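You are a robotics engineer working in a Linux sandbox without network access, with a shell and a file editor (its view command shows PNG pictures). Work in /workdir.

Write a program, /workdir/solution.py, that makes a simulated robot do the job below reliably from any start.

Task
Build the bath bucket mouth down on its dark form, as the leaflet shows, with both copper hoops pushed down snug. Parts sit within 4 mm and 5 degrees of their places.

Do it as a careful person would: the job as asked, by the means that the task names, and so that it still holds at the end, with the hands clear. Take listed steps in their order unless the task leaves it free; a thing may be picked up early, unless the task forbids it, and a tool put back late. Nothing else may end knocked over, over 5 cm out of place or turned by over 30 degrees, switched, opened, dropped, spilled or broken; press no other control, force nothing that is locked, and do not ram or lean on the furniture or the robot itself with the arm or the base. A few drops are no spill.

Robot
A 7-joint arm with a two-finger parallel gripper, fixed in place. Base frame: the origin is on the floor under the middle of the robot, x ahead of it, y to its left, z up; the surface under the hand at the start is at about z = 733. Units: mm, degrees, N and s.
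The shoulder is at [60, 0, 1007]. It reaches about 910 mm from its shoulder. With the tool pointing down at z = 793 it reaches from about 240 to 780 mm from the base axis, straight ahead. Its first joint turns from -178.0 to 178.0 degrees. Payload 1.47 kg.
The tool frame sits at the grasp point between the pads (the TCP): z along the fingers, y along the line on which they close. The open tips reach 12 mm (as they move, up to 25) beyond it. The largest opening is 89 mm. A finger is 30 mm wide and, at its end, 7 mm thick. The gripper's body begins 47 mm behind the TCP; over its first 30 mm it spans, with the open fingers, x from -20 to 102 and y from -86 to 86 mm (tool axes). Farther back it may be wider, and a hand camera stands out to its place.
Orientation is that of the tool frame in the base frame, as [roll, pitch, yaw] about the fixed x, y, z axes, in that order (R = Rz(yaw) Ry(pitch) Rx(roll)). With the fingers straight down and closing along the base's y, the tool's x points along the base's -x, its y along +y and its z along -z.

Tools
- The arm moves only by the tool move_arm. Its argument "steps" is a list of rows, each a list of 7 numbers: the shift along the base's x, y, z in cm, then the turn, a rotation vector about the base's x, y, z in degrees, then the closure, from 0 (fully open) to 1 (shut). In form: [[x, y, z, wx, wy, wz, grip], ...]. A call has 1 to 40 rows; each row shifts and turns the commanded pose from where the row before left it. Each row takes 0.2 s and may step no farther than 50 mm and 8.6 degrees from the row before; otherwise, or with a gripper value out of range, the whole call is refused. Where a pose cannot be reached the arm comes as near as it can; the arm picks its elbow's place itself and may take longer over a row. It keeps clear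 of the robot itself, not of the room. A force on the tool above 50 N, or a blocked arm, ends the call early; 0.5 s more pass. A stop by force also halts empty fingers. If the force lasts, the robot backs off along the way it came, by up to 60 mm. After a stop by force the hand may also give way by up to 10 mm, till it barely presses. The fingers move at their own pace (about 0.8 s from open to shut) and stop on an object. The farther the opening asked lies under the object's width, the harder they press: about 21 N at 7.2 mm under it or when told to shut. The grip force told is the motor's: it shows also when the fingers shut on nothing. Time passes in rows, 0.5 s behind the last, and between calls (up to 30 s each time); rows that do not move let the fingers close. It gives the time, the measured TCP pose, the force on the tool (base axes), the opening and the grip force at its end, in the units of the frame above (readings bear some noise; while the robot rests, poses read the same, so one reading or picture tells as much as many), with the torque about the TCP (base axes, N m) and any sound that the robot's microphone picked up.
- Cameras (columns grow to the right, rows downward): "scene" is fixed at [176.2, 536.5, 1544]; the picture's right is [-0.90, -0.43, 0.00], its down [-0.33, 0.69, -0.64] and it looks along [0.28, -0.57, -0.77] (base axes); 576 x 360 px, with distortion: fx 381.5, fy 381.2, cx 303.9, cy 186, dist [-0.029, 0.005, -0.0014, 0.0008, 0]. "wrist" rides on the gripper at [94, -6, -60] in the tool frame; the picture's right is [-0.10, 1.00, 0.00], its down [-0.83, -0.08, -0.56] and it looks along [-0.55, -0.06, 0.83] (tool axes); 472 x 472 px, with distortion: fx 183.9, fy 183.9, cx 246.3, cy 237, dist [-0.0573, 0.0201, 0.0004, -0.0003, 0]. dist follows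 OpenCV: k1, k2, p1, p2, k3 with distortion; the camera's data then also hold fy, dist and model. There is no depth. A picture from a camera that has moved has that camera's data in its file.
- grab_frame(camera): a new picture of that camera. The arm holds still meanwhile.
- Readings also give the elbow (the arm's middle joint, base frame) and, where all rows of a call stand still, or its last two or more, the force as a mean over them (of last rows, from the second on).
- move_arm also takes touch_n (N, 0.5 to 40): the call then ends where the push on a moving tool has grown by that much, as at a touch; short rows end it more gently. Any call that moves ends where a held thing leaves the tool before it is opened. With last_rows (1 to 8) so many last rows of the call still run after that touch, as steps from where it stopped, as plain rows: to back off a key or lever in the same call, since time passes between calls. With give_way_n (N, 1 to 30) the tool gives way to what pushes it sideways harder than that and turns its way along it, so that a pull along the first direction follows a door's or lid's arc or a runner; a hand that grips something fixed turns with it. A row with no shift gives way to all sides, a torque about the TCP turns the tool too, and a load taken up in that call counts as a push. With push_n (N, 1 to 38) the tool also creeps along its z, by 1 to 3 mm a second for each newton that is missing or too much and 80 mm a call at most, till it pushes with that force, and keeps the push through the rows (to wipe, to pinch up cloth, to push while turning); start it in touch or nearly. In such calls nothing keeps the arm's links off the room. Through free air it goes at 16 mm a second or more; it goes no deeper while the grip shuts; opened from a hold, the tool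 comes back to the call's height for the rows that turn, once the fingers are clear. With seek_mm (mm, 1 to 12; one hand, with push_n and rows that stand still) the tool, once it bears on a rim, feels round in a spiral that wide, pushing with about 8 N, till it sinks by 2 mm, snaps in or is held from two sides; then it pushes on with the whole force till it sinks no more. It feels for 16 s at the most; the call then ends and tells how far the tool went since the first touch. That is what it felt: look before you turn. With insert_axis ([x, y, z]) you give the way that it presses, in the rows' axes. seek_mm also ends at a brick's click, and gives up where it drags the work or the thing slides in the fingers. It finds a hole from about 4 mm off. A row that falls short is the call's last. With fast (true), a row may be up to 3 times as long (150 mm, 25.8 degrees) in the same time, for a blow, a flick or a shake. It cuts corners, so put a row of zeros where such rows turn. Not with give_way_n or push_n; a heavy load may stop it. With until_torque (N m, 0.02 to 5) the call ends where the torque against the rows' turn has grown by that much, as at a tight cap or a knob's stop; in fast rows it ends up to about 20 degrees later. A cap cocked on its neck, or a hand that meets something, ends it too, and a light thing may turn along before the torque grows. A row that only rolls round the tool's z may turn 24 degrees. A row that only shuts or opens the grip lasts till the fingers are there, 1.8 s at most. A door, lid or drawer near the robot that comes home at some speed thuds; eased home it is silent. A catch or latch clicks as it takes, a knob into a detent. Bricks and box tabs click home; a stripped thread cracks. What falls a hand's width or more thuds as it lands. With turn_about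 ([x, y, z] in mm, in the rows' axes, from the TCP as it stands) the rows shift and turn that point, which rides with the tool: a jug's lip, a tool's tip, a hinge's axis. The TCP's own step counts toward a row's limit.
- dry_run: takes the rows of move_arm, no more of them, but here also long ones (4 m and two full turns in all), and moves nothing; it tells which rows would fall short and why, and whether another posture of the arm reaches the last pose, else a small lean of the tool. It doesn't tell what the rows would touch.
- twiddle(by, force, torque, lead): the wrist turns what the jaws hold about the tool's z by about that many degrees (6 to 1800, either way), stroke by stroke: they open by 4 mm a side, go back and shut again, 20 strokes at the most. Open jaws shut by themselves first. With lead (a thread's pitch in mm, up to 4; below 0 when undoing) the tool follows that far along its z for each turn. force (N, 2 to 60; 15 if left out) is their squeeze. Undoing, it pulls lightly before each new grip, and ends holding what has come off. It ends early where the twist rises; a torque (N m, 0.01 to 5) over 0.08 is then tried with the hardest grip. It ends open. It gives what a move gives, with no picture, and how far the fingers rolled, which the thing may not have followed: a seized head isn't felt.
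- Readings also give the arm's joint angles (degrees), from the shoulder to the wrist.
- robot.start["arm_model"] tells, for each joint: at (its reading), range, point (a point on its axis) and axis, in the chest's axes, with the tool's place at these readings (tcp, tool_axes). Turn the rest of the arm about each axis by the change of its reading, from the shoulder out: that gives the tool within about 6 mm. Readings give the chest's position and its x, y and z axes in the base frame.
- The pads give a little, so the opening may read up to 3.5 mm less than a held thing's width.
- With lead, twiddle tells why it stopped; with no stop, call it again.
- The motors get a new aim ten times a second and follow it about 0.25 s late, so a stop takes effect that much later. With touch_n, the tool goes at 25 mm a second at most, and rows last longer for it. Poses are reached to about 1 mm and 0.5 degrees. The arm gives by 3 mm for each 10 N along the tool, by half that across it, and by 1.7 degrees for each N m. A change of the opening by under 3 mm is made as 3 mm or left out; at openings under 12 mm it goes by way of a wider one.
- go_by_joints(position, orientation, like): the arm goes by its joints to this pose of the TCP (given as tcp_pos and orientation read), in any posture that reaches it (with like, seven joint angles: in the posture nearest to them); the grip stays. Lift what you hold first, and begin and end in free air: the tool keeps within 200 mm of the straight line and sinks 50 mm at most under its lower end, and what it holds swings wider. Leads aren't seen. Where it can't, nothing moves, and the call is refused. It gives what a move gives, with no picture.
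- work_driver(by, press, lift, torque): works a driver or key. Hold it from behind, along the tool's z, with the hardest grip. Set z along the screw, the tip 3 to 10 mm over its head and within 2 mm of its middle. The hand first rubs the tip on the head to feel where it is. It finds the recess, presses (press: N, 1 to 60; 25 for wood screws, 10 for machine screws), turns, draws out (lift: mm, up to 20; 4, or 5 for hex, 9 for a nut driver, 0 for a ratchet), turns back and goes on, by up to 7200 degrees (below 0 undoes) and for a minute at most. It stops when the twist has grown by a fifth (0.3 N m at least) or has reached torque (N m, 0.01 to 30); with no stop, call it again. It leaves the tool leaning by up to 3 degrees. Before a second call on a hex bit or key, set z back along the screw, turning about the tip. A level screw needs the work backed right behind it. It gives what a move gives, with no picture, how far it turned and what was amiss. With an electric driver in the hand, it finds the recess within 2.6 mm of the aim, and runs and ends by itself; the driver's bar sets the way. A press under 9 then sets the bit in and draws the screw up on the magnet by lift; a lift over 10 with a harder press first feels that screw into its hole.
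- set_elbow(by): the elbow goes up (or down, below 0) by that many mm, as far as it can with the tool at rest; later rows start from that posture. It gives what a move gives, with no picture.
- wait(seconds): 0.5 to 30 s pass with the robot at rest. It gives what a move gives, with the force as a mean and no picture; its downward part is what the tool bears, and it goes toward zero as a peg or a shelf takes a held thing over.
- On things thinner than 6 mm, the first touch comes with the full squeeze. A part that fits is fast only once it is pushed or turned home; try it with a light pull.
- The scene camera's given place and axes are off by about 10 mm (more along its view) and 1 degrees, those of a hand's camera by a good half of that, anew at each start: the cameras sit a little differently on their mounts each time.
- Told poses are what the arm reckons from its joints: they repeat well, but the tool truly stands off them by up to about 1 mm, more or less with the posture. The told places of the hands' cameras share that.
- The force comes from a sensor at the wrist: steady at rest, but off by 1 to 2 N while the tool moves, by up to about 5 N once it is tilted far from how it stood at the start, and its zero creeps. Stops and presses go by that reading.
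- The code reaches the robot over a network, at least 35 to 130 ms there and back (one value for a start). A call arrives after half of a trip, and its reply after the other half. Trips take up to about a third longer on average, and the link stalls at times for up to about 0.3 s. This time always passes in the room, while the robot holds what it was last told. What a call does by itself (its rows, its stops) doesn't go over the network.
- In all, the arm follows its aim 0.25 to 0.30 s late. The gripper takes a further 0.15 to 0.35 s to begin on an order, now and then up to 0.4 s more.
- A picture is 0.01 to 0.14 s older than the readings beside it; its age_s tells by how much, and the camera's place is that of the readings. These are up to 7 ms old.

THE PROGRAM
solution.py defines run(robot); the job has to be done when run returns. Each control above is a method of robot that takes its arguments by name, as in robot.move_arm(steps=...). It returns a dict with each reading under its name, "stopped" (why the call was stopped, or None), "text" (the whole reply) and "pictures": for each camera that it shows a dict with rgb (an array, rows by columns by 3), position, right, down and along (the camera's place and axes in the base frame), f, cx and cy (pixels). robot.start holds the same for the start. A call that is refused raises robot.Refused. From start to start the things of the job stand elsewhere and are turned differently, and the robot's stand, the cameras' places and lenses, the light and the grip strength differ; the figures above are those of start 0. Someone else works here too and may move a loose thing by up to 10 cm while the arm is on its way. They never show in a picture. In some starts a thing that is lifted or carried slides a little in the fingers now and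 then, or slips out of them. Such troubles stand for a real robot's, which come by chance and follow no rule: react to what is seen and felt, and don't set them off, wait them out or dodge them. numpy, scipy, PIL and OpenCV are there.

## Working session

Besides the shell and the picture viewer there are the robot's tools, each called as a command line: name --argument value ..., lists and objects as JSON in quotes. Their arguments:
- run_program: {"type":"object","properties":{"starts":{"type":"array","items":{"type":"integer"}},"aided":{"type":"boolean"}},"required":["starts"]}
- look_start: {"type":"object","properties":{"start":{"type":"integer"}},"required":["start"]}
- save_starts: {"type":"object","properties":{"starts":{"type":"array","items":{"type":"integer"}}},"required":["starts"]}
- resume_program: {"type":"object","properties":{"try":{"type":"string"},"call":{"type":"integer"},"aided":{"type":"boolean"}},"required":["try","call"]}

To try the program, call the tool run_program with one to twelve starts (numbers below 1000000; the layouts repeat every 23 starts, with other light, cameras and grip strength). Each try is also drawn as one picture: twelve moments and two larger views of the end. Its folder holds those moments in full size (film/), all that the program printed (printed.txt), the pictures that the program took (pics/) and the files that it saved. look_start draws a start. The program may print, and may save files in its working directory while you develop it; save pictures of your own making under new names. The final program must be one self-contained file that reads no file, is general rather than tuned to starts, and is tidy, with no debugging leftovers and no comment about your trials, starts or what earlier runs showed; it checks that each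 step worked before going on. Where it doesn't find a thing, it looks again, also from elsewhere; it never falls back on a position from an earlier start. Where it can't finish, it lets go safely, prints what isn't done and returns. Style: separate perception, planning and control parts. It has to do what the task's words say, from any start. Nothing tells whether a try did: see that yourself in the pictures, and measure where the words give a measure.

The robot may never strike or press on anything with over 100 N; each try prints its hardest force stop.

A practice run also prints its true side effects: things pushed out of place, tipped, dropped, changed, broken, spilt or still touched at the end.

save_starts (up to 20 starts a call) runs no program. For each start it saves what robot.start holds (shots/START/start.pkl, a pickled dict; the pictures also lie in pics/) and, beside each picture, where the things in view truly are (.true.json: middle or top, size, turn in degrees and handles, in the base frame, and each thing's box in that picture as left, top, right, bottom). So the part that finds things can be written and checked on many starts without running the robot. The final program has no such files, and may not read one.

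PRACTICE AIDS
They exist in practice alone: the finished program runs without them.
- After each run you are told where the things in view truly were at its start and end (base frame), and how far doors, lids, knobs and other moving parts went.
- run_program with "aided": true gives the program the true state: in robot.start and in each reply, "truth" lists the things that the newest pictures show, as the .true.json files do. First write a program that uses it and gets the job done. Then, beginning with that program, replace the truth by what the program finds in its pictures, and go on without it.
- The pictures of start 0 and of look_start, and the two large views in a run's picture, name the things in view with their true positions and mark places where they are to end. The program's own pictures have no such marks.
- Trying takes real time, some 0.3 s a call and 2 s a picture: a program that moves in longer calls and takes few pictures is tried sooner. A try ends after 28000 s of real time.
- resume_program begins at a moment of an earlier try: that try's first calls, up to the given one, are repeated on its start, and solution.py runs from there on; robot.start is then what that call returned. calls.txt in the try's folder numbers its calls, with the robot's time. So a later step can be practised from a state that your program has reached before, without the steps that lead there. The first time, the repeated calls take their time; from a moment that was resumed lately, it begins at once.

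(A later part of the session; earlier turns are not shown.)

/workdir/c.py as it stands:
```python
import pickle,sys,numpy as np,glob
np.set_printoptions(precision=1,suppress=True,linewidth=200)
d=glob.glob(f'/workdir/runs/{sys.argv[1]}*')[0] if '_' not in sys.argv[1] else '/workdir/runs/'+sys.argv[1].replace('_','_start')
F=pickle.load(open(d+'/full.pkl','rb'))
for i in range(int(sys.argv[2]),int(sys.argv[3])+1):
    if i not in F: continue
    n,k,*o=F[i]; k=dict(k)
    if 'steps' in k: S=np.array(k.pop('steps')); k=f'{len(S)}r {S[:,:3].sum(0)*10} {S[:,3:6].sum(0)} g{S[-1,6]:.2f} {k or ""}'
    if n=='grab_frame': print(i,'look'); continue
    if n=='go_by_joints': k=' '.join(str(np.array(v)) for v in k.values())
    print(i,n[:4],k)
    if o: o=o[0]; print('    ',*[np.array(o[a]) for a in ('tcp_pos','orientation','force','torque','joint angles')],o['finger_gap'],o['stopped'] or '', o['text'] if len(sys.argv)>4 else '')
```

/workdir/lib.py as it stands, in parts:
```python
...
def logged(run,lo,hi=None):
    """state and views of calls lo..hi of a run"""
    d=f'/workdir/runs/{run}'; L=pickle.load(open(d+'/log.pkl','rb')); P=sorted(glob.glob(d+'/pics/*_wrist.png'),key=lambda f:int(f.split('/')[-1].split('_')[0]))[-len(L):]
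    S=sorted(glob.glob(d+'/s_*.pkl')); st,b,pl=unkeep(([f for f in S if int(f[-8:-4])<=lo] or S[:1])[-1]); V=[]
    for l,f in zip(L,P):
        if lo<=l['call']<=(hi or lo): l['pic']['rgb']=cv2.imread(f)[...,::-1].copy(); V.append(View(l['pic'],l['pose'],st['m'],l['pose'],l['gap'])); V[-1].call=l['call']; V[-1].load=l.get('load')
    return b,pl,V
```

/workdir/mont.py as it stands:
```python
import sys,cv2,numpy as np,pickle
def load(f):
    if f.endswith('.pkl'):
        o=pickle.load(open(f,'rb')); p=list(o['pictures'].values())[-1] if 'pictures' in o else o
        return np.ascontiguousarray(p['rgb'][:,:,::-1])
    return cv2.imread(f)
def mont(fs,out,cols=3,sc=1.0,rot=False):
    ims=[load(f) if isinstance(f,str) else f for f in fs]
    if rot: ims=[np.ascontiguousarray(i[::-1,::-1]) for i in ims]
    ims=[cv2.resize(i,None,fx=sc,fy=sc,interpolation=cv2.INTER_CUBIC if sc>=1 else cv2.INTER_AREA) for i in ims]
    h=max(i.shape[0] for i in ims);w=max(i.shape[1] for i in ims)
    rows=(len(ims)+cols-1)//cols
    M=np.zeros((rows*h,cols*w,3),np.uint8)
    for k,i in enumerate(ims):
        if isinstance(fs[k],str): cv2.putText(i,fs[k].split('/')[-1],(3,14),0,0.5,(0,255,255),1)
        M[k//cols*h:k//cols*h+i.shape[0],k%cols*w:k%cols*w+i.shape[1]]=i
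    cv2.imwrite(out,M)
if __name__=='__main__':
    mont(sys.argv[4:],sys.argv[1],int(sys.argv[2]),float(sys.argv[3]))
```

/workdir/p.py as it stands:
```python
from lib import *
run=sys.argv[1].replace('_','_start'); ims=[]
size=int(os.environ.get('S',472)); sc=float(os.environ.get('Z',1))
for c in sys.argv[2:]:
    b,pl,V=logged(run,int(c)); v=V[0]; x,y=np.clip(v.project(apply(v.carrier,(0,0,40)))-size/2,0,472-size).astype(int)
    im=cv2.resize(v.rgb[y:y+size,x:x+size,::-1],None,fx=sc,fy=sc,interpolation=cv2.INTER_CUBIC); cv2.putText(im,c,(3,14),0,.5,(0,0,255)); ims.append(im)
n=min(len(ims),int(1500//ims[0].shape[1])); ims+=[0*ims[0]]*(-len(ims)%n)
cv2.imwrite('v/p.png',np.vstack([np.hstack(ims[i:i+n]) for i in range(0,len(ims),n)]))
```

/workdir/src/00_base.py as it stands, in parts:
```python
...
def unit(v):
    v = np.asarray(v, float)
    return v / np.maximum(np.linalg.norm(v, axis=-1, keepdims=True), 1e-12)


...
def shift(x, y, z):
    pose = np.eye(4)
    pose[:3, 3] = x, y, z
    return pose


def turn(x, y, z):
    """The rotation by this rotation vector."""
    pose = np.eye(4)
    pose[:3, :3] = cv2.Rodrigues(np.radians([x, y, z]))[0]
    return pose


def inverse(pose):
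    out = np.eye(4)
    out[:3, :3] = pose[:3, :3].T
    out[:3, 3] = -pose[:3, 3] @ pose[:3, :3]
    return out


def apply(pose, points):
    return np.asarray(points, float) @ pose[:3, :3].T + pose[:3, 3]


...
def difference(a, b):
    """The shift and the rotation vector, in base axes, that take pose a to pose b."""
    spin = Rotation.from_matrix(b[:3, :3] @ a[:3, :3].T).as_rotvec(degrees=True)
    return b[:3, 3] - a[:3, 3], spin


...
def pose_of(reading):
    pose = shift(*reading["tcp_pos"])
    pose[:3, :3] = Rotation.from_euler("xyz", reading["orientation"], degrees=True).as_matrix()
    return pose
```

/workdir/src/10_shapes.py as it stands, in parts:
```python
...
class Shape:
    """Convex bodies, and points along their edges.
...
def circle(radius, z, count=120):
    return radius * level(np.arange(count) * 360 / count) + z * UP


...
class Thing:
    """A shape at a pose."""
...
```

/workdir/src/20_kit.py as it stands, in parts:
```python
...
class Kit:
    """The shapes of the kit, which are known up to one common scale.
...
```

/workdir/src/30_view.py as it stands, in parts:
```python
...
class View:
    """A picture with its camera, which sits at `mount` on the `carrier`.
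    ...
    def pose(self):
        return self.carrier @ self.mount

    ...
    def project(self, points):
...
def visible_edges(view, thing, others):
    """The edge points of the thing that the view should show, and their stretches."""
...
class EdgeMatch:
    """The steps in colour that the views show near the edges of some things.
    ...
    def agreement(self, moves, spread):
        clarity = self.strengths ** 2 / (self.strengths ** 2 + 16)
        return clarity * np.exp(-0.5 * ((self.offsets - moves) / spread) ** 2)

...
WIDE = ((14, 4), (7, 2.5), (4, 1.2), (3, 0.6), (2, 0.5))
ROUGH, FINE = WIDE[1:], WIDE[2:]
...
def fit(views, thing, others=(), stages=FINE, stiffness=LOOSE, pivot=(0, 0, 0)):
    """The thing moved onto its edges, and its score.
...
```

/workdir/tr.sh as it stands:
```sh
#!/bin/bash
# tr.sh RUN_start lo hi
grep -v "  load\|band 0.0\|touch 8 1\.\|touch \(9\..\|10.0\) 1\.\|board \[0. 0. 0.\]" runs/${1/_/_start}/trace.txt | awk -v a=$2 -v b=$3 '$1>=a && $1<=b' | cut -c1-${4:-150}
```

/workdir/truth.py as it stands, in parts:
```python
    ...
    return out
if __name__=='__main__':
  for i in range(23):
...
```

```bash
cd /workdir && cat > e10.py <<'E'
from lib import *
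import re
# collect all stave load checks
D=[]
for f in sorted(glob.glob('runs/03[2-9]*/trace.txt')):
    run=f.split('/')[1]; rows=[]; st=False
    if not open(f).readline().split()[0].isdigit() or int(open(f).readline().split()[0])>80: continue
    for l in open(f):
        w=l.replace('[',' ').replace(']',' ').split()
        if w[2]=='picked': face=8<float(w[5])<12; first=True
        if w[2]=='STEP': st=w[3]=='stave'
        if w[2]=='load' and st: rows.append((int(w[0]),face,first,np.array(w[3:10],float))); first=False
    try: b,pl,V=logged(run,0,99999)
    except Exception as e: print(run,e); continue
    V={v.call:v for v in V}
    for c,face,first,d in rows:
        v=V[c]; D.append(dict(run=run,call=c,face=face,first=first,d=d,s=b.kit.scale,load=v.load,carrier=v.carrier,mount=v.mount,
          pic=dict(rgb=v.rgb,f=v.focal[0],fy=v.focal[1],cx=v.middle[0],cy=v.middle[1],dist=v.lens),free=np.packbits(v.free),board=b.board))
        D[-1]['pic']['rgb']=cv2.imencode('.png',v.rgb)[1]
pickle.dump(D,open('/tmp/loads.pkl','wb')); print(len(D))
E
python e10.py; cat >> lib.py <<'E'

def loadcase(e):
    pic=dict(e['pic']); pic['rgb']=cv2.imdecode(pic['rgb'],1); v=View(pic,e['carrier'],e['mount'],e['carrier'],10); v.free=np.unpackbits(e['free']).reshape(472,472)
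    k=Kit(e['s']); return v,Thing(k.stave,e['load']),k
E
python - <<'E'
from lib import *
D=pickle.load(open('/tmp/loads.pkl','rb')); ims=[]
for e in D:
    if e['face'] and e['first'] and np.abs(e['d'][[2,3,4]]).max()>2.5 or e['run']=='039_start91' and e['call'] in (395,630,784):
        v,t,k=loadcase(e); T=Thing(t.shape,v.carrier@t.pose)
        c=v.project(T.centre); x,y=int(c[0]-20),int(c[1]-62); im=cv2.resize(v.rgb[y:y+150,x:x+40,::-1],None,fx=3,fy=3,interpolation=cv2.INTER_CUBIC)
        for p in (v.project(visible_edges(v,T,[])[0])-[x,y]+.5)*3-.5: cv2.circle(im,tuple(np.int32(np.round(p))),1,(255,0,0),-1)
        cv2.putText(im,f"{e['run'][9:]} {e['call']}",(2,440),0,.45,(255,255,255)); ims.append(im)
print(len(ims)); ims+=[0*ims[0]]*(-len(ims)%12)
cv2.imwrite('v/p.png',np.vstack([np.hstack(ims[i:i+12]) for i in range(0,len(ims),12)]))
E
```

```text
1605
30
```

View /workdir/v/p.png

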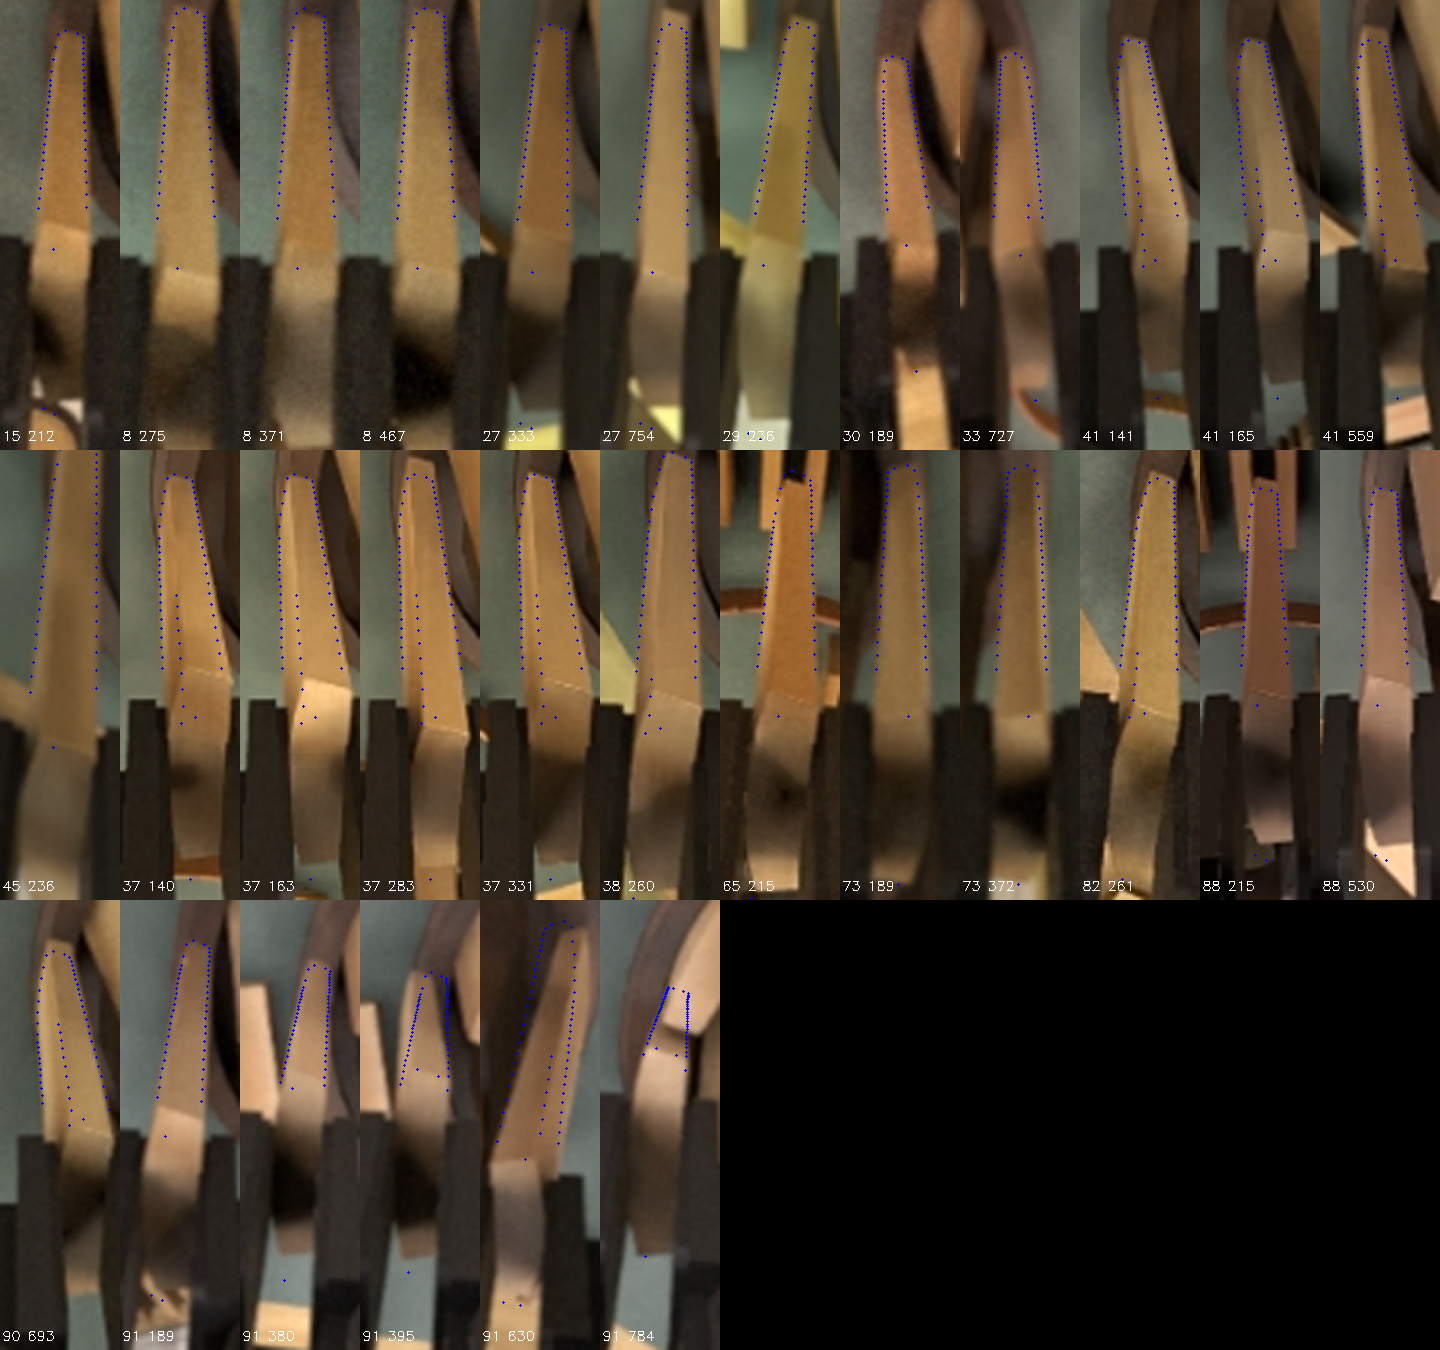

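```bash
cd /workdir && nproc && cat > e11.py <<'E'
from lib import *
D=pickle.load(open('/tmp/loads.pkl','rb'))
def fit_new(view, load, times=5, slope=0.01, cap=0.08):
    tool, pads, chance = view.carrier, shift(0, 0, 18), np.random.default_rng(0)
    edges=load.shape.edges; short=np.abs(unit(edges[:,1])@load.pose[1,:3])>0.9
    shape=Shape(load.shape.hulls,np.repeat(edges,1+(times-1)*short*(short.mean()<0.06),0))
    across, pivot = load.pose[1, :3] ** 2, (inverse(load.pose) @ pads)[:3, 3]
    stiffness = 0.3 + 8 * np.r_[across, 1 - across[:2], across[0]]
    down, sag = unit(-tool[2, :3] * (1, 0, 1) + (0, 0, 0.1)), 0.15 * np.cross(tool[2, :3], load.centre - pads[:3, 3])
    fits = []
    for size in np.linspace(0, 1, 60):
        slide = size * (chance.uniform(0, 12) * down + chance.normal(0, (3, 0, 3)))
        spin = size * chance.normal(0, (0, 10, 0)) + chance.uniform(0, size > 0) * sag
        start = Thing(shape, tool @ shift(*slide) @ pads @ turn(*spin) @ inverse(pads) @ load.pose)
        found, score = fit([view], start, (), WIDE if len(fits) % 2 else ROUGH, stiffness, pivot)
        held = Thing(load.shape, inverse(tool) @ found.pose)
        change = sum(map(np.linalg.norm, difference(load.pose, held.pose)))
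        fits.append((score, change, held.pose))
    return fits
rng=np.random.default_rng(1)
P=[i for i,e in enumerate(D[:-1]) if e['face'] and e['first'] and not D[i+1]['first'] and (max(np.abs(D[j]['d'][[2,3,4]]).max() for j in (i,i+1))>1.8 or rng.random()<.08)]
def one(i):
    out=[]
    for j in (i,i+1):
        v,_,k=loadcase(D[j]); t=Thing(k.stave,D[i]['load']); out.append({n:fit_new(v,t,n) for n in (1,5,9)})
    return out
if __name__=='__main__':
    from multiprocessing import Pool
    pickle.dump(dict(zip(P,Pool(2).map(one,P))),open('/tmp/fits.pkl','wb')); print(len(P))
E
time python e11.py; cat > e12.py <<'E'
from lib import *
D=pickle.load(open('/tmp/loads.pkl','rb')); F=pickle.load(open('/tmp/fits.pkl','rb'))
def feat(P,e): 
    d=apply(P,[(0,0,45),(0,0,-50)])-apply(e['load'],[(0,0,45),(0,0,-50)]); return np.array([d[0,0],d[1,0],d[0,2]])
def pick(f,slope,cap): return max(f,key=lambda x:x[0]-min(slope*x[1],cap))
for n,slope,cap in [(1,.01,.08),(5,.01,.08),(5,.01,.15),(5,.015,.2),(9,.01,.08),(9,.01,.15),(9,.015,.2)]:
    R=np.array([[feat(pick(o[n],slope,cap)[2],D[i]) for o in F[i]] for i in F]); d=np.abs(R[:,0]-R[:,1]).max(1)
    print(n,slope,cap,'disagree>1.5',(d>1.5).sum(),'>3',(d>3).sum(),'minscore',min(pick(o[n],slope,cap)[0] for i in F for o in F[i]).__round__(2))
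np.set_printoptions(precision=0)
for i in F:
    R=[feat(pick(o[n],.01,c)[2],D[i]) for n,c in ((1,.08),(9,.15)) for o in F[i]]
    if np.abs(R).max()>3: print(D[i]['run'][9:],D[i]['call'],D[i+1]['call']-D[i]['call'],*[','.join(f'{x:.0f}' for x in r+0.0).replace('-0','0') for r in R])
E
python e12.py
```

```text
2
103
1 0.01 0.08 disagree>1.5 58 >3 21 minscore 0.41
5 0.01 0.08 disagree>1.5 68 >3 45 minscore 0.46
5 0.01 0.15 disagree>1.5 65 >3 40 minscore 0.41
5 0.015 0.2 disagree>1.5 59 >3 32 minscore 0.41
9 0.01 0.08 disagree>1.5 74 >3 52 minscore 0.46
9 0.01 0.15 disagree>1.5 73 >3 50 minscore 0.41
9 0.015 0.2 disagree>1.5 64 >3 37 minscore 0.41
1 408 2 1,1,0 0,0,0 3,1,-3 2,3,-1
15 212 2 3,-1,1 3,-4,2 5,0,-1 2,-4,3
15 344 2 0,2,0 0,-1,-1 0,1,1 -5,-6,0
15 466 2 4,0,0 4,2,0 4,0,0 1,-6,3
8 275 2 2,6,-1 0,0,0 0,1,0 -1,3,3
8 299 2 0,1,0 3,0,-1 0,0,0 0,0,0
8 371 2 2,-2,2 4,1,1 2,-3,2 2,1,2
8 395 2 3,1,-1 1,1,0 0,1,0 1,1,0
8 467 2 2,4,-1 1,2,0 1,0,0 1,2,-1
23 164 2 1,0,1 2,4,0 0,-1,1 2,4,-1
27 333 2 6,0,1 1,1,3 6,-1,1 8,2,0
27 754 2 -1,5,2 0,0,-1 -1,5,2 -4,0,0
29 164 2 1,1,0 1,1,0 1,1,0 2,4,-1
29 236 2 4,1,2 3,0,2 3,1,2 2,-3,4
30 189 2 3,6,-2 1,1,0 0,-1,1 8,0,2
30 316 2 0,2,0 -1,2,-3 -1,1,0 0,2,-4
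30 1142 2 0,1,0 -3,-3,-2 0,2,-5 -2,-3,-2
33 189 2 1,0,0 4,3,5 0,-1,0 10,8,1
33 727 2 3,2,-2 -1,0,3 4,3,-3 0,3,2
36 237 2 0,0,-1 0,0,0 4,1,-5 0,-4,-2
39 373 2 -1,0,0 0,1,-1 -2,0,1 1,4,-2
39 493 2 0,0,1 2,2,0 0,0,1 4,5,-1
40 333 2 2,-2,0 2,-2,0 2,-3,0 1,-3,2
41 141 2 6,-1,4 6,-1,3 6,1,-1 6,-1,4
41 165 2 5,0,1 3,-2,3 4,-1,2 4,-1,2
41 385 2 1,-1,0 2,-2,3 2,-3,3 2,-3,3
41 559 2 1,6,-2 -1,7,2 2,6,-3 -3,-5,0
41 972 2 1,3,0 0,3,1 -1,3,1 4,-20,2
45 236 2 1,7,6 6,7,3 1,8,1 0,4,2
45 260 2 2,3,1 -1,2,2 -2,3,3 7,6,5
45 331 2 1,1,-1 -1,0,1 1,1,-1 -3,-5,3
45 378 2 0,3,1 0,4,1 -1,3,2 -1,-1,0
45 446 2 0,-1,0 -1,1,0 0,-1,0 -5,2,1
37 140 2 6,-2,2 5,-2,2 5,-2,2 5,-2,2
37 163 2 5,-1,1 5,-2,2 5,-1,1 5,-1,1
37 283 2 -1,6,0 -1,1,-1 -3,5,3 -1,1,0
37 331 2 5,0,1 6,1,1 4,-1,1 1,1,3
38 140 2 3,0,1 3,0,1 2,-1,2 2,-1,2
38 212 2 4,0,1 2,-2,1 3,0,1 5,-1,-2
38 260 2 5,-1,0 3,-4,2 5,-1,0 3,-4,2
46 600 2 3,1,-2 -2,1,0 0,3,-4 -3,3,-4
46 766 2 1,0,-1 -3,1,0 -1,1,-2 7,-1,2
47 408 2 1,0,0 1,1,0 1,0,-1 8,3,3
52 164 2 0,0,-1 0,0,0 0,-1,-1 7,-3,2
52 355 2 0,1,0 0,1,0 0,0,0 2,5,-1
56 237 2 0,0,-1 0,0,0 0,0,-1 8,4,0
56 357 2 2,0,-1 0,-1,0 0,0,-1 7,-3,6
56 664 2 0,0,0 0,0,0 0,0,0 5,0,5
65 271 2 -1,0,0 -1,1,0 -1,-1,1 7,0,3
73 189 3 3,14,1 2,1,-1 0,0,0 2,1,-1
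73 228 2 -1,0,0 1,1,-3 -2,-1,1 2,1,-3
73 348 2 3,1,-1 0,-1,0 -2,0,1 -2,-1,1
73 372 3 5,6,1 2,5,-1 -2,-3,2 -1,-2,1
81 165 2 4,0,1 5,5,0 3,0,2 4,1,1
82 261 2 3,3,-2 0,0,0 3,3,-2 8,-3,1
87 401 2 1,1,0 1,1,0 1,0,0 2,3,-1
88 362 2 0,4,2 0,10,2 -1,3,3 7,7,7
88 530 2 3,-1,2 1,-1,0 3,-1,2 4,-1,2
90 240 2 0,4,-1 0,3,0 0,4,-1 6,4,1
90 693 2 -1,4,-1 -1,2,-1 -1,4,-1 1,1,6
91 189 2 5,0,-1 3,-3,2 5,-1,-1 6,5,-1
91 309 2 1,1,0 1,2,0 1,0,0 7,9,2
91 380 3 3,2,0 3,1,1 -3,3,-4 -1,-2,7
91 614 3 2,3,0 5,4,1 2,3,0 4,5,-5
91 782 2 0,1,1 0,1,1 0,0,1 0,-13,2
real	1m24.315s
user	2m40.344s
sys	0m0.578s
```

```bash
cd /workdir && cat > e13.py <<'E'
from lib import *
D=pickle.load(open('/tmp/loads.pkl','rb')); FF={}
def feat(P,e): 
    d=apply(P,[(0,0,45),(0,0,-50)])-apply(e['load'],[(0,0,45),(0,0,-50)]); return np.array([d[0,0],d[1,0],d[0,2]])
R={}
for i,e in enumerate(D[:-1]):
    if e['face'] and e['first'] and not D[i+1]['first']:
        F=FF.get(e['run']) or FF.setdefault(e['run'],pickle.load(open(f"runs/{e['run']}/full.pkl",'rb')))
        c=next((c for c in range(e['call'],e['call']+40) if c in F and F[c][0]=='move_arm' and F[c][1]['steps'][-1][6]<.9),None)
        if c is None or F[c-1][1].get('touch_n')!=5: continue
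        o=F[c-1][2]; s=e['s']; foot=apply(inverse(e['board'])@pose_of(o)@e['load'],(0,0,-50.2*s))
        if np.hypot(*foot[:2])>120: continue
        dz=foot[2]-11.4*s
        R.setdefault(e['run'],[]).append((i,dz,feat(D[i+1]['load'],e)))
np.set_printoptions(precision=1); Z={}
for r,L in R.items():
    m=np.median([l[1] for l in L]); Z.update({i:dz-m for i,dz,f in L})
    o=[f"{D[i]['call']}:z{dz-m:.1f}({f[0]:.0f},{f[1]:.0f},{f[2]:.0f})" for i,dz,f in L if abs(dz-m)>1.6 or np.abs(f).max()>3]
    if o: print(r[9:],f'{m:.1f}',*o)
pickle.dump(Z,open('/tmp/dz.pkl','wb'))
E
python e13.py
```

```text
15 0.7 212:z0.2(3,-1,1) 466:z-0.6(4,0,0)
8 0.6 275:z-0.1(2,6,-1) 371:z2.7(2,-2,2) 395:z-0.0(3,1,-1) 467:z0.3(2,4,-1)
27 0.4 261:z1.7(-1,-0,2) 333:z0.4(6,0,1) 754:z4.8(-1,5,2)
29 0.5 236:z1.5(4,1,2)
30 0.7 189:z-0.2(3,6,-2)
33 0.7 189:z1.9(1,-0,-0) 727:z4.5(3,2,-2)
36 0.2 189:z1.8(2,-1,-0)
39 0.3 493:z3.9(-0,-0,1)
40 0.6 357:z2.5(1,-1,1)
41 0.7 141:z1.7(6,-1,4) 165:z1.5(5,0,1) 385:z2.1(1,-1,0) 559:z2.0(1,6,-2) 972:z1.0(1,3,0)
45 0.6 236:z6.6(1,7,6) 260:z1.6(2,3,1) 378:z1.7(-0,3,1)
37 0.6 140:z0.5(6,-2,2) 163:z0.0(5,-1,1) 283:z2.4(-1,6,0) 331:z-0.6(5,-0,1)
38 0.3 212:z0.4(4,-0,1) 260:z0.2(5,-1,0)
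46 0.5 600:z1.9(3,1,-2)
47 0.1 456:z1.6(0,0,1)
65 0.5 219:z1.7(0,0,0)
73 0.8 189:z0.1(3,14,1) 348:z-0.4(3,1,-1) 372:z0.4(5,6,1)
76 0.7 285:z1.7(2,0,2)
81 0.3 165:z1.1(4,-0,1)
88 0.3 362:z3.3(-0,4,2) 530:z0.7(3,-1,2)
90 0.2 240:z0.9(-0,4,-1) 693:z2.2(-1,4,-1)
91 0.9 189:z0.2(5,-0,-1) 782:z3.7(0,1,1)
```

```bash
cd /workdir && cat > e11.py <<'E'
from lib import *
D=pickle.load(open('/tmp/loads.pkl','rb')); Z=pickle.load(open('/tmp/dz.pkl','rb'))
def fit_new(view, load):
    tool, pads, chance = view.carrier, shift(0, 0, 18), np.random.default_rng(0)
    edges=load.shape.edges; short=np.abs(unit(edges[:,1])@load.pose[1,:3])>0.9
    ends=Shape(load.shape.hulls,edges[short])
    across, pivot = load.pose[1, :3] ** 2, (inverse(load.pose) @ pads)[:3, 3]
    stiffness = 0.3 + 8 * np.r_[across, 1 - across[:2], across[0]]
    down, sag = unit(-tool[2, :3] * (1, 0, 1) + (0, 0, 0.1)), 0.15 * np.cross(tool[2, :3], load.centre - pads[:3, 3])
    fits = []
    for size in [-1,*np.linspace(0, 1, 60)]:
        slide = size * (chance.uniform(0, 12) * down + chance.normal(0, (3, 0, 3)))
        spin = size * chance.normal(0, (0, 10, 0)) + chance.uniform(0, size > 0) * sag
        start = Thing(load.shape, tool @ shift(*slide) @ pads @ turn(*spin) @ inverse(pads) @ load.pose)
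        if size<0: found,score=fit([view],Thing(load.shape,tool@load.pose),(),ROUGH,(8,)*6,pivot)
        else: found, score = fit([view], start, (), ROUGH if len(fits) % 2 else WIDE, stiffness, pivot)
        held = Thing(load.shape, inverse(tool) @ found.pose)
        change = sum(map(np.linalg.norm, difference(load.pose, held.pose)))
        m=EdgeMatch([view],[Thing(ends,found.pose)],(),3); e=m.weights@m.agreement(0,1.3).max(1)/(m.weights.sum()+1e-6)
        m=EdgeMatch([view],[found],(),3); w=m.weights@m.agreement(0,1.3).max(1)/(m.weights.sum()+3)
        fits.append((score, change, held.pose, e, w))
    return fits
rng=np.random.default_rng(1)
P=[i for i in Z if max(np.abs(D[j]['d'][[2,3,4]]).max() for j in (i,i+1))>1.5 or abs(Z[i])>1.6 or rng.random()<.15]
def one(i):
    out=[]
    for j in (i,i+1):
        v,_,k=loadcase(D[j]); t=Thing(k.stave,D[i]['load']); out.append(fit_new(v,t))
    return out
if __name__=='__main__':
    from multiprocessing import Pool
    pickle.dump(dict(zip(P,Pool(2).map(one,P))),open('/tmp/fits.pkl','wb')); print(len(P))
E
time python e11.py; cat > e12.py <<'E'
from lib import *
D=pickle.load(open('/tmp/loads.pkl','rb')); F=pickle.load(open('/tmp/fits.pkl','rb')); Z=pickle.load(open('/tmp/dz.pkl','rb'))
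def feat(P,e): 
    d=apply(P,[(0,0,45),(0,0,-50)])-apply(e['load'],[(0,0,45),(0,0,-50)]); return np.array([d[0,0],d[1,0],d[0,2]])
def pick(f,slope,cap): return max(f,key=lambda x:x[0]-min(slope*x[1],cap))
fm=lambda r:','.join(str(int(round(x))) for x in r)
for i in F:
    f=F[i][0]; b=pick(f[1:],.01,.08); r=feat(b[2],D[i]); p=f[0]
    n=max(f,key=lambda x:x[4]+.3*x[3]-min(.01*x[1],.1)+.02*min(feat(x[2],D[i])[2]+.5,0)); r2=feat(n[2],D[i])
    if np.abs([r,r2]).max()>2.8 or Z[i]>2.4: print(D[i]['run'][9:],D[i]['call'],f'z{Z[i]:.0f}',fm(r),'s',fm([100*p[0],100*b[0]]),'w',fm([100*p[4],100*b[4]]),'e',fm([100*p[3],100*b[3]]),'=>',fm(r2))
E
python e12.py
```

```text
150
15 212 z0 3,-1,1 s 63,74 w 78,83 e 65,86 => 3,-1,1
15 466 z-1 4,0,0 s 68,80 w 76,84 e 42,89 => 4,0,1
2 308 z-1 3,0,-1 s 70,77 w 76,83 e 78,65 => 0,1,-1
8 275 z-0 3,6,-2 s 65,76 w 80,79 e 83,47 => 0,1,0
8 371 z3 2,-2,2 s 69,77 w 76,83 e 32,77 => 2,-3,2
8 395 z-0 3,1,-1 s 69,74 w 79,82 e 77,67 => 0,1,0
27 333 z0 6,0,1 s 51,68 w 69,78 e 63,64 => 6,-1,2
27 754 z5 -1,5,2 s 68,83 w 75,86 e 19,91 => -1,5,2
29 236 z2 4,1,2 s 59,79 w 71,85 e 20,92 => 3,1,2
30 189 z-0 3,6,-2 s 57,67 w 74,74 e 83,48 => 0,0,0
33 727 z5 3,3,-2 s 60,73 w 72,79 e 43,75 => 1,2,2
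39 493 z4 0,0,1 s 62,65 w 77,77 e 68,79 => 0,0,1
40 357 z3 1,-2,1 s 69,76 w 73,80 e 10,56 => 1,-2,2
41 141 z2 6,-1,4 s 51,76 w 64,83 e 51,75 => 6,-1,4
41 165 z1 5,0,1 s 62,82 w 72,85 e 40,86 => 4,-1,2
41 385 z2 1,-1,1 s 69,75 w 78,82 e 50,65 => 2,-3,3
41 559 z2 2,6,-3 s 58,79 w 71,84 e 16,91 => -1,5,2
41 972 z1 1,3,0 s 65,82 w 74,84 e 27,70 => -1,3,1
45 236 z7 1,7,6 s 59,82 w 69,85 e 14,65 => -3,7,7
45 260 z2 1,3,1 s 62,77 w 71,83 e 5,69 => -2,3,2
45 378 z2 0,3,1 s 60,77 w 71,83 e 12,75 => 0,3,1
37 140 z1 6,-2,2 s 51,78 w 64,84 e 50,78 => 5,-2,2
37 163 z0 5,-1,1 s 56,79 w 68,83 e 67,93 => 5,-1,1
37 283 z2 -1,6,0 s 62,78 w 71,81 e 2,68 => -4,5,4
37 331 z-1 5,0,1 s 52,73 w 63,80 e 41,86 => 4,-1,1
38 212 z0 4,0,1 s 66,83 w 72,87 e 48,80 => 4,0,1
38 260 z0 5,-1,0 s 62,83 w 71,86 e 42,81 => 5,-1,0
73 189 z0 -1,17,-2 s 58,70 w 75,73 e 76,45 => 0,0,0
73 348 z-0 3,1,-1 s 70,76 w 79,82 e 67,62 => 0,0,0
73 372 z0 3,6,-2 s 55,62 w 71,71 e 61,51 => 0,-1,0
76 591 z2 -2,3,2 s 70,85 w 77,88 e 21,90 => -2,3,2
81 165 z1 4,0,1 s 70,83 w 79,88 e 55,91 => 4,0,1
88 362 z3 0,4,2 s 66,79 w 73,85 e 12,77 => -1,4,3
88 530 z1 3,-1,2 s 66,74 w 74,80 e 37,91 => 3,-1,2
90 240 z1 0,4,-1 s 68,82 w 77,86 e 15,84 => 0,4,-1
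90 693 z2 -1,4,0 s 60,76 w 69,79 e 4,81 => -1,4,0
91 189 z0 5,0,-1 s 50,66 w 71,79 e 49,83 => 5,0,-1
91 782 z4 0,1,1 s 68,71 w 78,79 e 88,91 => 0,1,1
real	0m52.430s
user	1m39.159s
sys	0m0.726s
```

```bash
cd /workdir && grep -n -B1 -A12 "^def copper_bonus" src/33_parts.py; awk '$1>=356 && $1<=420 || $1>=590 && $1<=650|| $1>=760 && $1<=800' runs/039_start91/trace.txt | cut -c1-100 | grep -v "seen\|board"
```

```text
109-
110:def copper_bonus(view, part):
111-    """Tells the poses of a hoop apart by colour, where edges alone would be misled."""
112-    wall = apply(part.pose, [hull.centre for hull in part.shape.hulls])
113-    shown = view.redness(wall).compressed()
114-    return shown.mean() if len(shown) > 1 else 0.0
115-
116-
117-def find_band(views, kit, board, heights):
118-    """The pose of the clearest copper band round the wall, its middle at one of these heights, and its contrast."""
119-    ways, levels = level(np.arange(0, 360, 3.0)), np.arange(0, 200, 0.5)
120-    wall = apply(board, ways[:, None] * (kit.outer_radius(levels) + kit.hoop_wall / 2)[:, None] + levels[:, None] * UP)
121-    facing = [np.maximum(ways @ unit(apply(inverse(board), view.eye) * (1, 1, 0)) - 0.55, 1e-6) ** 2 for view in views]
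122-    unrolled = np.ma.average(np.ma.stack([view.redness(wall) for view in views]), 0,
 357   529   load 0.83 [ 0.3  0.4 -0.8] [-0.3 -0.5  0.6]
 359   532   load 0.86 [-0.1 -0.1 -0.1] [-0.2  0.   0.4]
 364   541 STEP stave 10
 364   541  pick [ 109 -372   51] h-94 x0.0 z1.0 c10 -> [-2 89 64] h-90 x0.1 z1.0
 376   560   touch 10.0 1.12 [ 0.  -1.2 -0.1] 
 376   560  picked True 10.8 10.68 [ 0.  -1.2 -0.1]
 380   566   load 0.62 [-0.2 -2.6  0.1] [ 0.9 -0.1 -0.1]
 381   569   touch 4 7.55 [ 0.1 -1.2  0.8] stopped in row 7: the force on
 383   570   load 0.67 [0.1 0.3 0.2] [ 0.4 -0.3 -0. ]
 384   572   touch 4 8.08 [ 0.3 -1.1  0.2] stopped in row 5: the force on
 386   573   load 0.59 [ 0.7  0.8 -1.3] [ 0.4 -0.6  0.1]
 387   575   touch 4 6.02 [-0.3 -2.2  3.2] stopped in row 6: the force on
 389   576   load 0.49 [ 0.2  1.1 -0. ] [ 1.3 -0.1  0. ]
 390   578   touch 4 6.95 [ 0.5 -1.1  2.3] stopped in row 4: the force on
 392   579   load 0.42 [0.1 0.3 0.6] [ 0.4 -0.1  0. ]
 393   581   touch 4 7.21 [ 0.2 -1.1  0.1] stopped in row 6: the force on
 395   582   load 0.4 [-0.3  3.6 -8. ] [ 1.2  0.1 -0.1]
 397   584   load 0.42 [-0.1 -0.6  0. ] [-0.7 -0.  -0. ]
 400   588   touch 5 8.77 [ 0.1 -0.6  0.5] stopped in row 8: the force on
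 402   590   load 0.4 [-0.1  0.6 -0.1] [ 0.5  0.1 -0. ]
 402   590 TROUBLE a stave's foot did not go into its groove
 406   600   touch 5 26.65 [-0.3 -1.   0.7] stopped in row 6: the force on
 591   870   load 0.84 [ 0.2  0.  -0. ] [ 0.1 -0.6 -0.1]
 593   871   load 0.83 [-0.1 -0.1 -0. ] [-0.1  0.   0.1]
 598   880 STEP stave 11
 598   880  pick [ 109 -371   51] h-90 x0.0 z1.0 c10 -> [-47  76  64] h-60 x0.1 z1.0
 607   893   touch 8 1.48 [-0.6 -1.3  0.5] 
 610   898  picked True 10.8 10.68 [-0.7 -1.2  0.2]
 614   904   load 0.7 [-0.7  2.4 -0.6] [ 0.5  1.  -0.1]
 615   907   touch 4 7.28 [-0.7 -1.2  0.7] stopped in row 7: the force on
 617   908   load 0.68 [ 1.1  2.4 -0.6] [-1.8 -0.9 -0. ]
 618   910   touch 4 6.6 [-0.7 -1.5  2.4] stopped in row 6: the force on
 620   911   load 0.72 [ 0.9 -0.6 -0. ] [-0.5 -0.7 -0.1]
 621   913   touch 4 7.21 [-0.2 -1.7  2.5] stopped in row 5: the force on
 623   914   load 0.75 [ 0.8 -0.8 -1.6] [ 0.3 -0.7 -0. ]
 624   916   touch 4 1.11 [-1.8 -0.8  2.6] 
 625   916   load 0.72 [1.3 0.  1. ] [-0.4 -1.2  0.1]
 628   920   touch 5 15.01 [-1.2 -1.9  1.3] stopped in row 4: the force on
 630   921   load 0.44 [ -0.  -10.7   2.5] [-10.3  -0.1   0.5]
 631   922   touch 4 8.19 [-0.8 -1.2  0.6] stopped in row 5: the force on
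 633   924   load 0.41 [ 0.4  0.2 -0.1] [-0.  -0.4 -0. ]
 634   926   touch 4 7.73 [-0.8 -1.3  0.9] stopped in row 5: the force on
 636   927   load 0.42 [ 0.1 -0.4  0.2] [-0.4 -0.2  0. ]
 636   927 TROUBLE a stave's foot did not go into its groove
 640   935   touch 5 25.84 [-0.5 -1.   0.7] stopped in row 7: the force on
 760  1108   load 0.85 [-0.1  0.   0. ] [-0.1  0.1  0.2]
 763  1114   touch 5 1.02 [-1.2 -0.9  0.6] 
 765  1117 STEP stave 11
 765  1117  pick [ 109 -371   52] h-95 x0.0 z1.0 c20 -> [-47  76  64] h-60 x0.1 z1.0
 778  1136  picked True 10.8 10.68 [-1.8 -1.2  0. ]
 782  1143   load 0.71 [-0.2 -0.6 -0.5] [-0.2  0.  -0.1]
 784  1145   load 0.6 [-0.5  6.2  0. ] [ 8.5  0.4 -0.1]
 787  1150   touch 5 3.72 [-1.7 -2.9  2.2] stopped in row 10: the force o
 790  1153 STEP stave 12
 790  1153  pick [180 298   0] h110 x-1.0 z0.0 c26 -> [109 252  31] h90 x-1.0 z0.0
```

```bash
cd /workdir && S=200 Z=1.8 python p.py 039_91 371 380 383 392 614 617 625 782; python c.py 039_91 372 381 | cut -c1-150; ./tr.sh 039_91 402 600 170| grep -v "seen\|touch"
```

```text
372 move 2r [ 4.3 -5.4  0.2] [ 1.8  1.7 -0.1] g0.72 
     [770.8  87.2 878.4] [-175.4  -10.1   43.1] [ 0.  -1.2 -0.1] [0.2 0.  0. ] [  3.1  54.1   1.9  52.2   9.   69.  -42.3] 25.1  
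373 move 8r [  2.    5.5 -27.7] [ 0.2  0.1 -0. ] g0.72 {'touch_n': 8.0}
     [772.5  92.9 850.1] [-174.9  -10.3   43.1] [ 0.  -1.1  0.1] [0.2 0.  0. ] [  3.2  56.2   2.3  53.2   9.3  66.1 -42.5] 25.1  
374 move 2r [ 0.3 -0.2  0.6] [-0.3 -0.1 -0.1] g0.72 
     [773.1  92.5 850.8] [-175.4  -10.1   43.2] [ 0.1 -1.2 -0.1] [0.2 0.  0. ] [  3.4  56.    2.1  53.3   8.9  65.9 -42.4] 25.1  
375 move 2r [0. 0. 0.] [0. 0. 0.] g1.00 
     [773.   92.5 850.5] [-175.4  -10.1   43.2] [ 0.  -1.2  0. ] [0.2 0.  0. ] [  3.4  56.    2.1  53.3   8.9  65.9 -42.4] 10.8  
376 move 9r [ 0.  0. 36.] [0. 0. 0.] g1.00 {'touch_n': 10.0}
     [773.2  92.4 887.6] [-175.4  -10.1   43.2] [ 0.  -1.2 -0.1] [0.2 0.  0. ] [  3.4  55.    2.1  49.1   8.6  71.1 -41.5] 10.8  
377 move 7r [-22.8  -3.  116.6] [0. 0. 0.] g1.00 
     [ 750.4   89.5 1003.9] [-175.4  -10.1   43.1] [ 0.  -0.9  0.1] [0.1 0.  0. ] [  3.   49.5   2.5  39.7   8.   85.8 -39.2] 10.8  
378 go_b [362.3 359.2 996.5] [-176.   -10.    43.1] [ 48.8  -8.5  -0.1 124.3   3.7  54.    3.3]
     [361.4 359.  996.6] [-176.   -10.2   43. ] [ 0.3 -1.  -0.2] [0.2 0.1 0. ] [ 47.7  -8.8   1.  124.6   3.9  53.8   3.3] 10.8  
379 move 7r [   1.2    0.7 -100.2] [-0.1  0.2  0.1] g1.00 
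     [363.2 359.4 896.4] [-175.9   -9.8   43.5] [-0.2 -0.9  0. ] [0.1 0.  0. ] [ 47.1  -1.    1.8 133.6   5.2  37.3   1.2] 10.8  
380 look
381 move 8r [  4.9 -10.7 -21.2] [ 0.6 -0.9 -0.3] g1.00 {'touch_n': 4.0}
     [364.5 354.2 879. ] [-176.4  -10.5   43. ] [ 0.1 -1.2  0.8] [0.1 0.  0. ] [ 46.8   0.1   1.8 136.    4.7  33.3   1.5] 10.8 stopped in row 7: the 
 402   590 TROUBLE a stave's foot did not go into its groove
 472   673   review 6 [] 10 0.54 r 0.17 t 0.3 max [0.9 1.2 0.3]
 472   673 survey 10 ['[-66 285  10] h108 x0.0 z1.0', '[ -35 -290   10] h-115 x-0.0 z1.0', '[ 102 -428   13] h-91 x1.0 z-0.3', '[-49 144   6] h-170 x-1.0 z-0.0', '[180 29
 472   673 STEP stave 10
 472   673  pick [-49 144   6] h-170 x-1.0 z-0.0 c13 -> [109 175  52] h90 x0.0 z1.0
 483   720  picked True 46.4 46.88 [-0.3 -0.9  0.1]
 494   737 STEP stave 10
 494   737  pick [108 175  52] h90 x0.0 z1.0 c0 -> [-2 89 64] h-90 x0.1 z1.0
 506   754  picked True 10.8 10.68 [-0.3 -0.5  0. ]
 518   773 STEP stave 11
 518   773  pick [ 102 -428   13] h-91 x1.0 z-0.3 c7 -> [ 109 -252   31] h-90 x1.0 z0.0
 530   792  picked True 48.1 48.13 [-0.5 -0.7  0.2]
 538   802 STEP stave 11
 538   802  pick [ 109 -252   26] h-90 x1.0 z0.0 c8 -> [ 109 -372   52] h-90 x0.0 z1.0
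 566   842  picked True 47.2 47.33 [-0.7 -0.9  0.2]
 598   880 STEP stave 11
 598   880  pick [ 109 -371   51] h-90 x0.0 z1.0 c10 -> [-47  76  64] h-60 x0.1 z1.0
```

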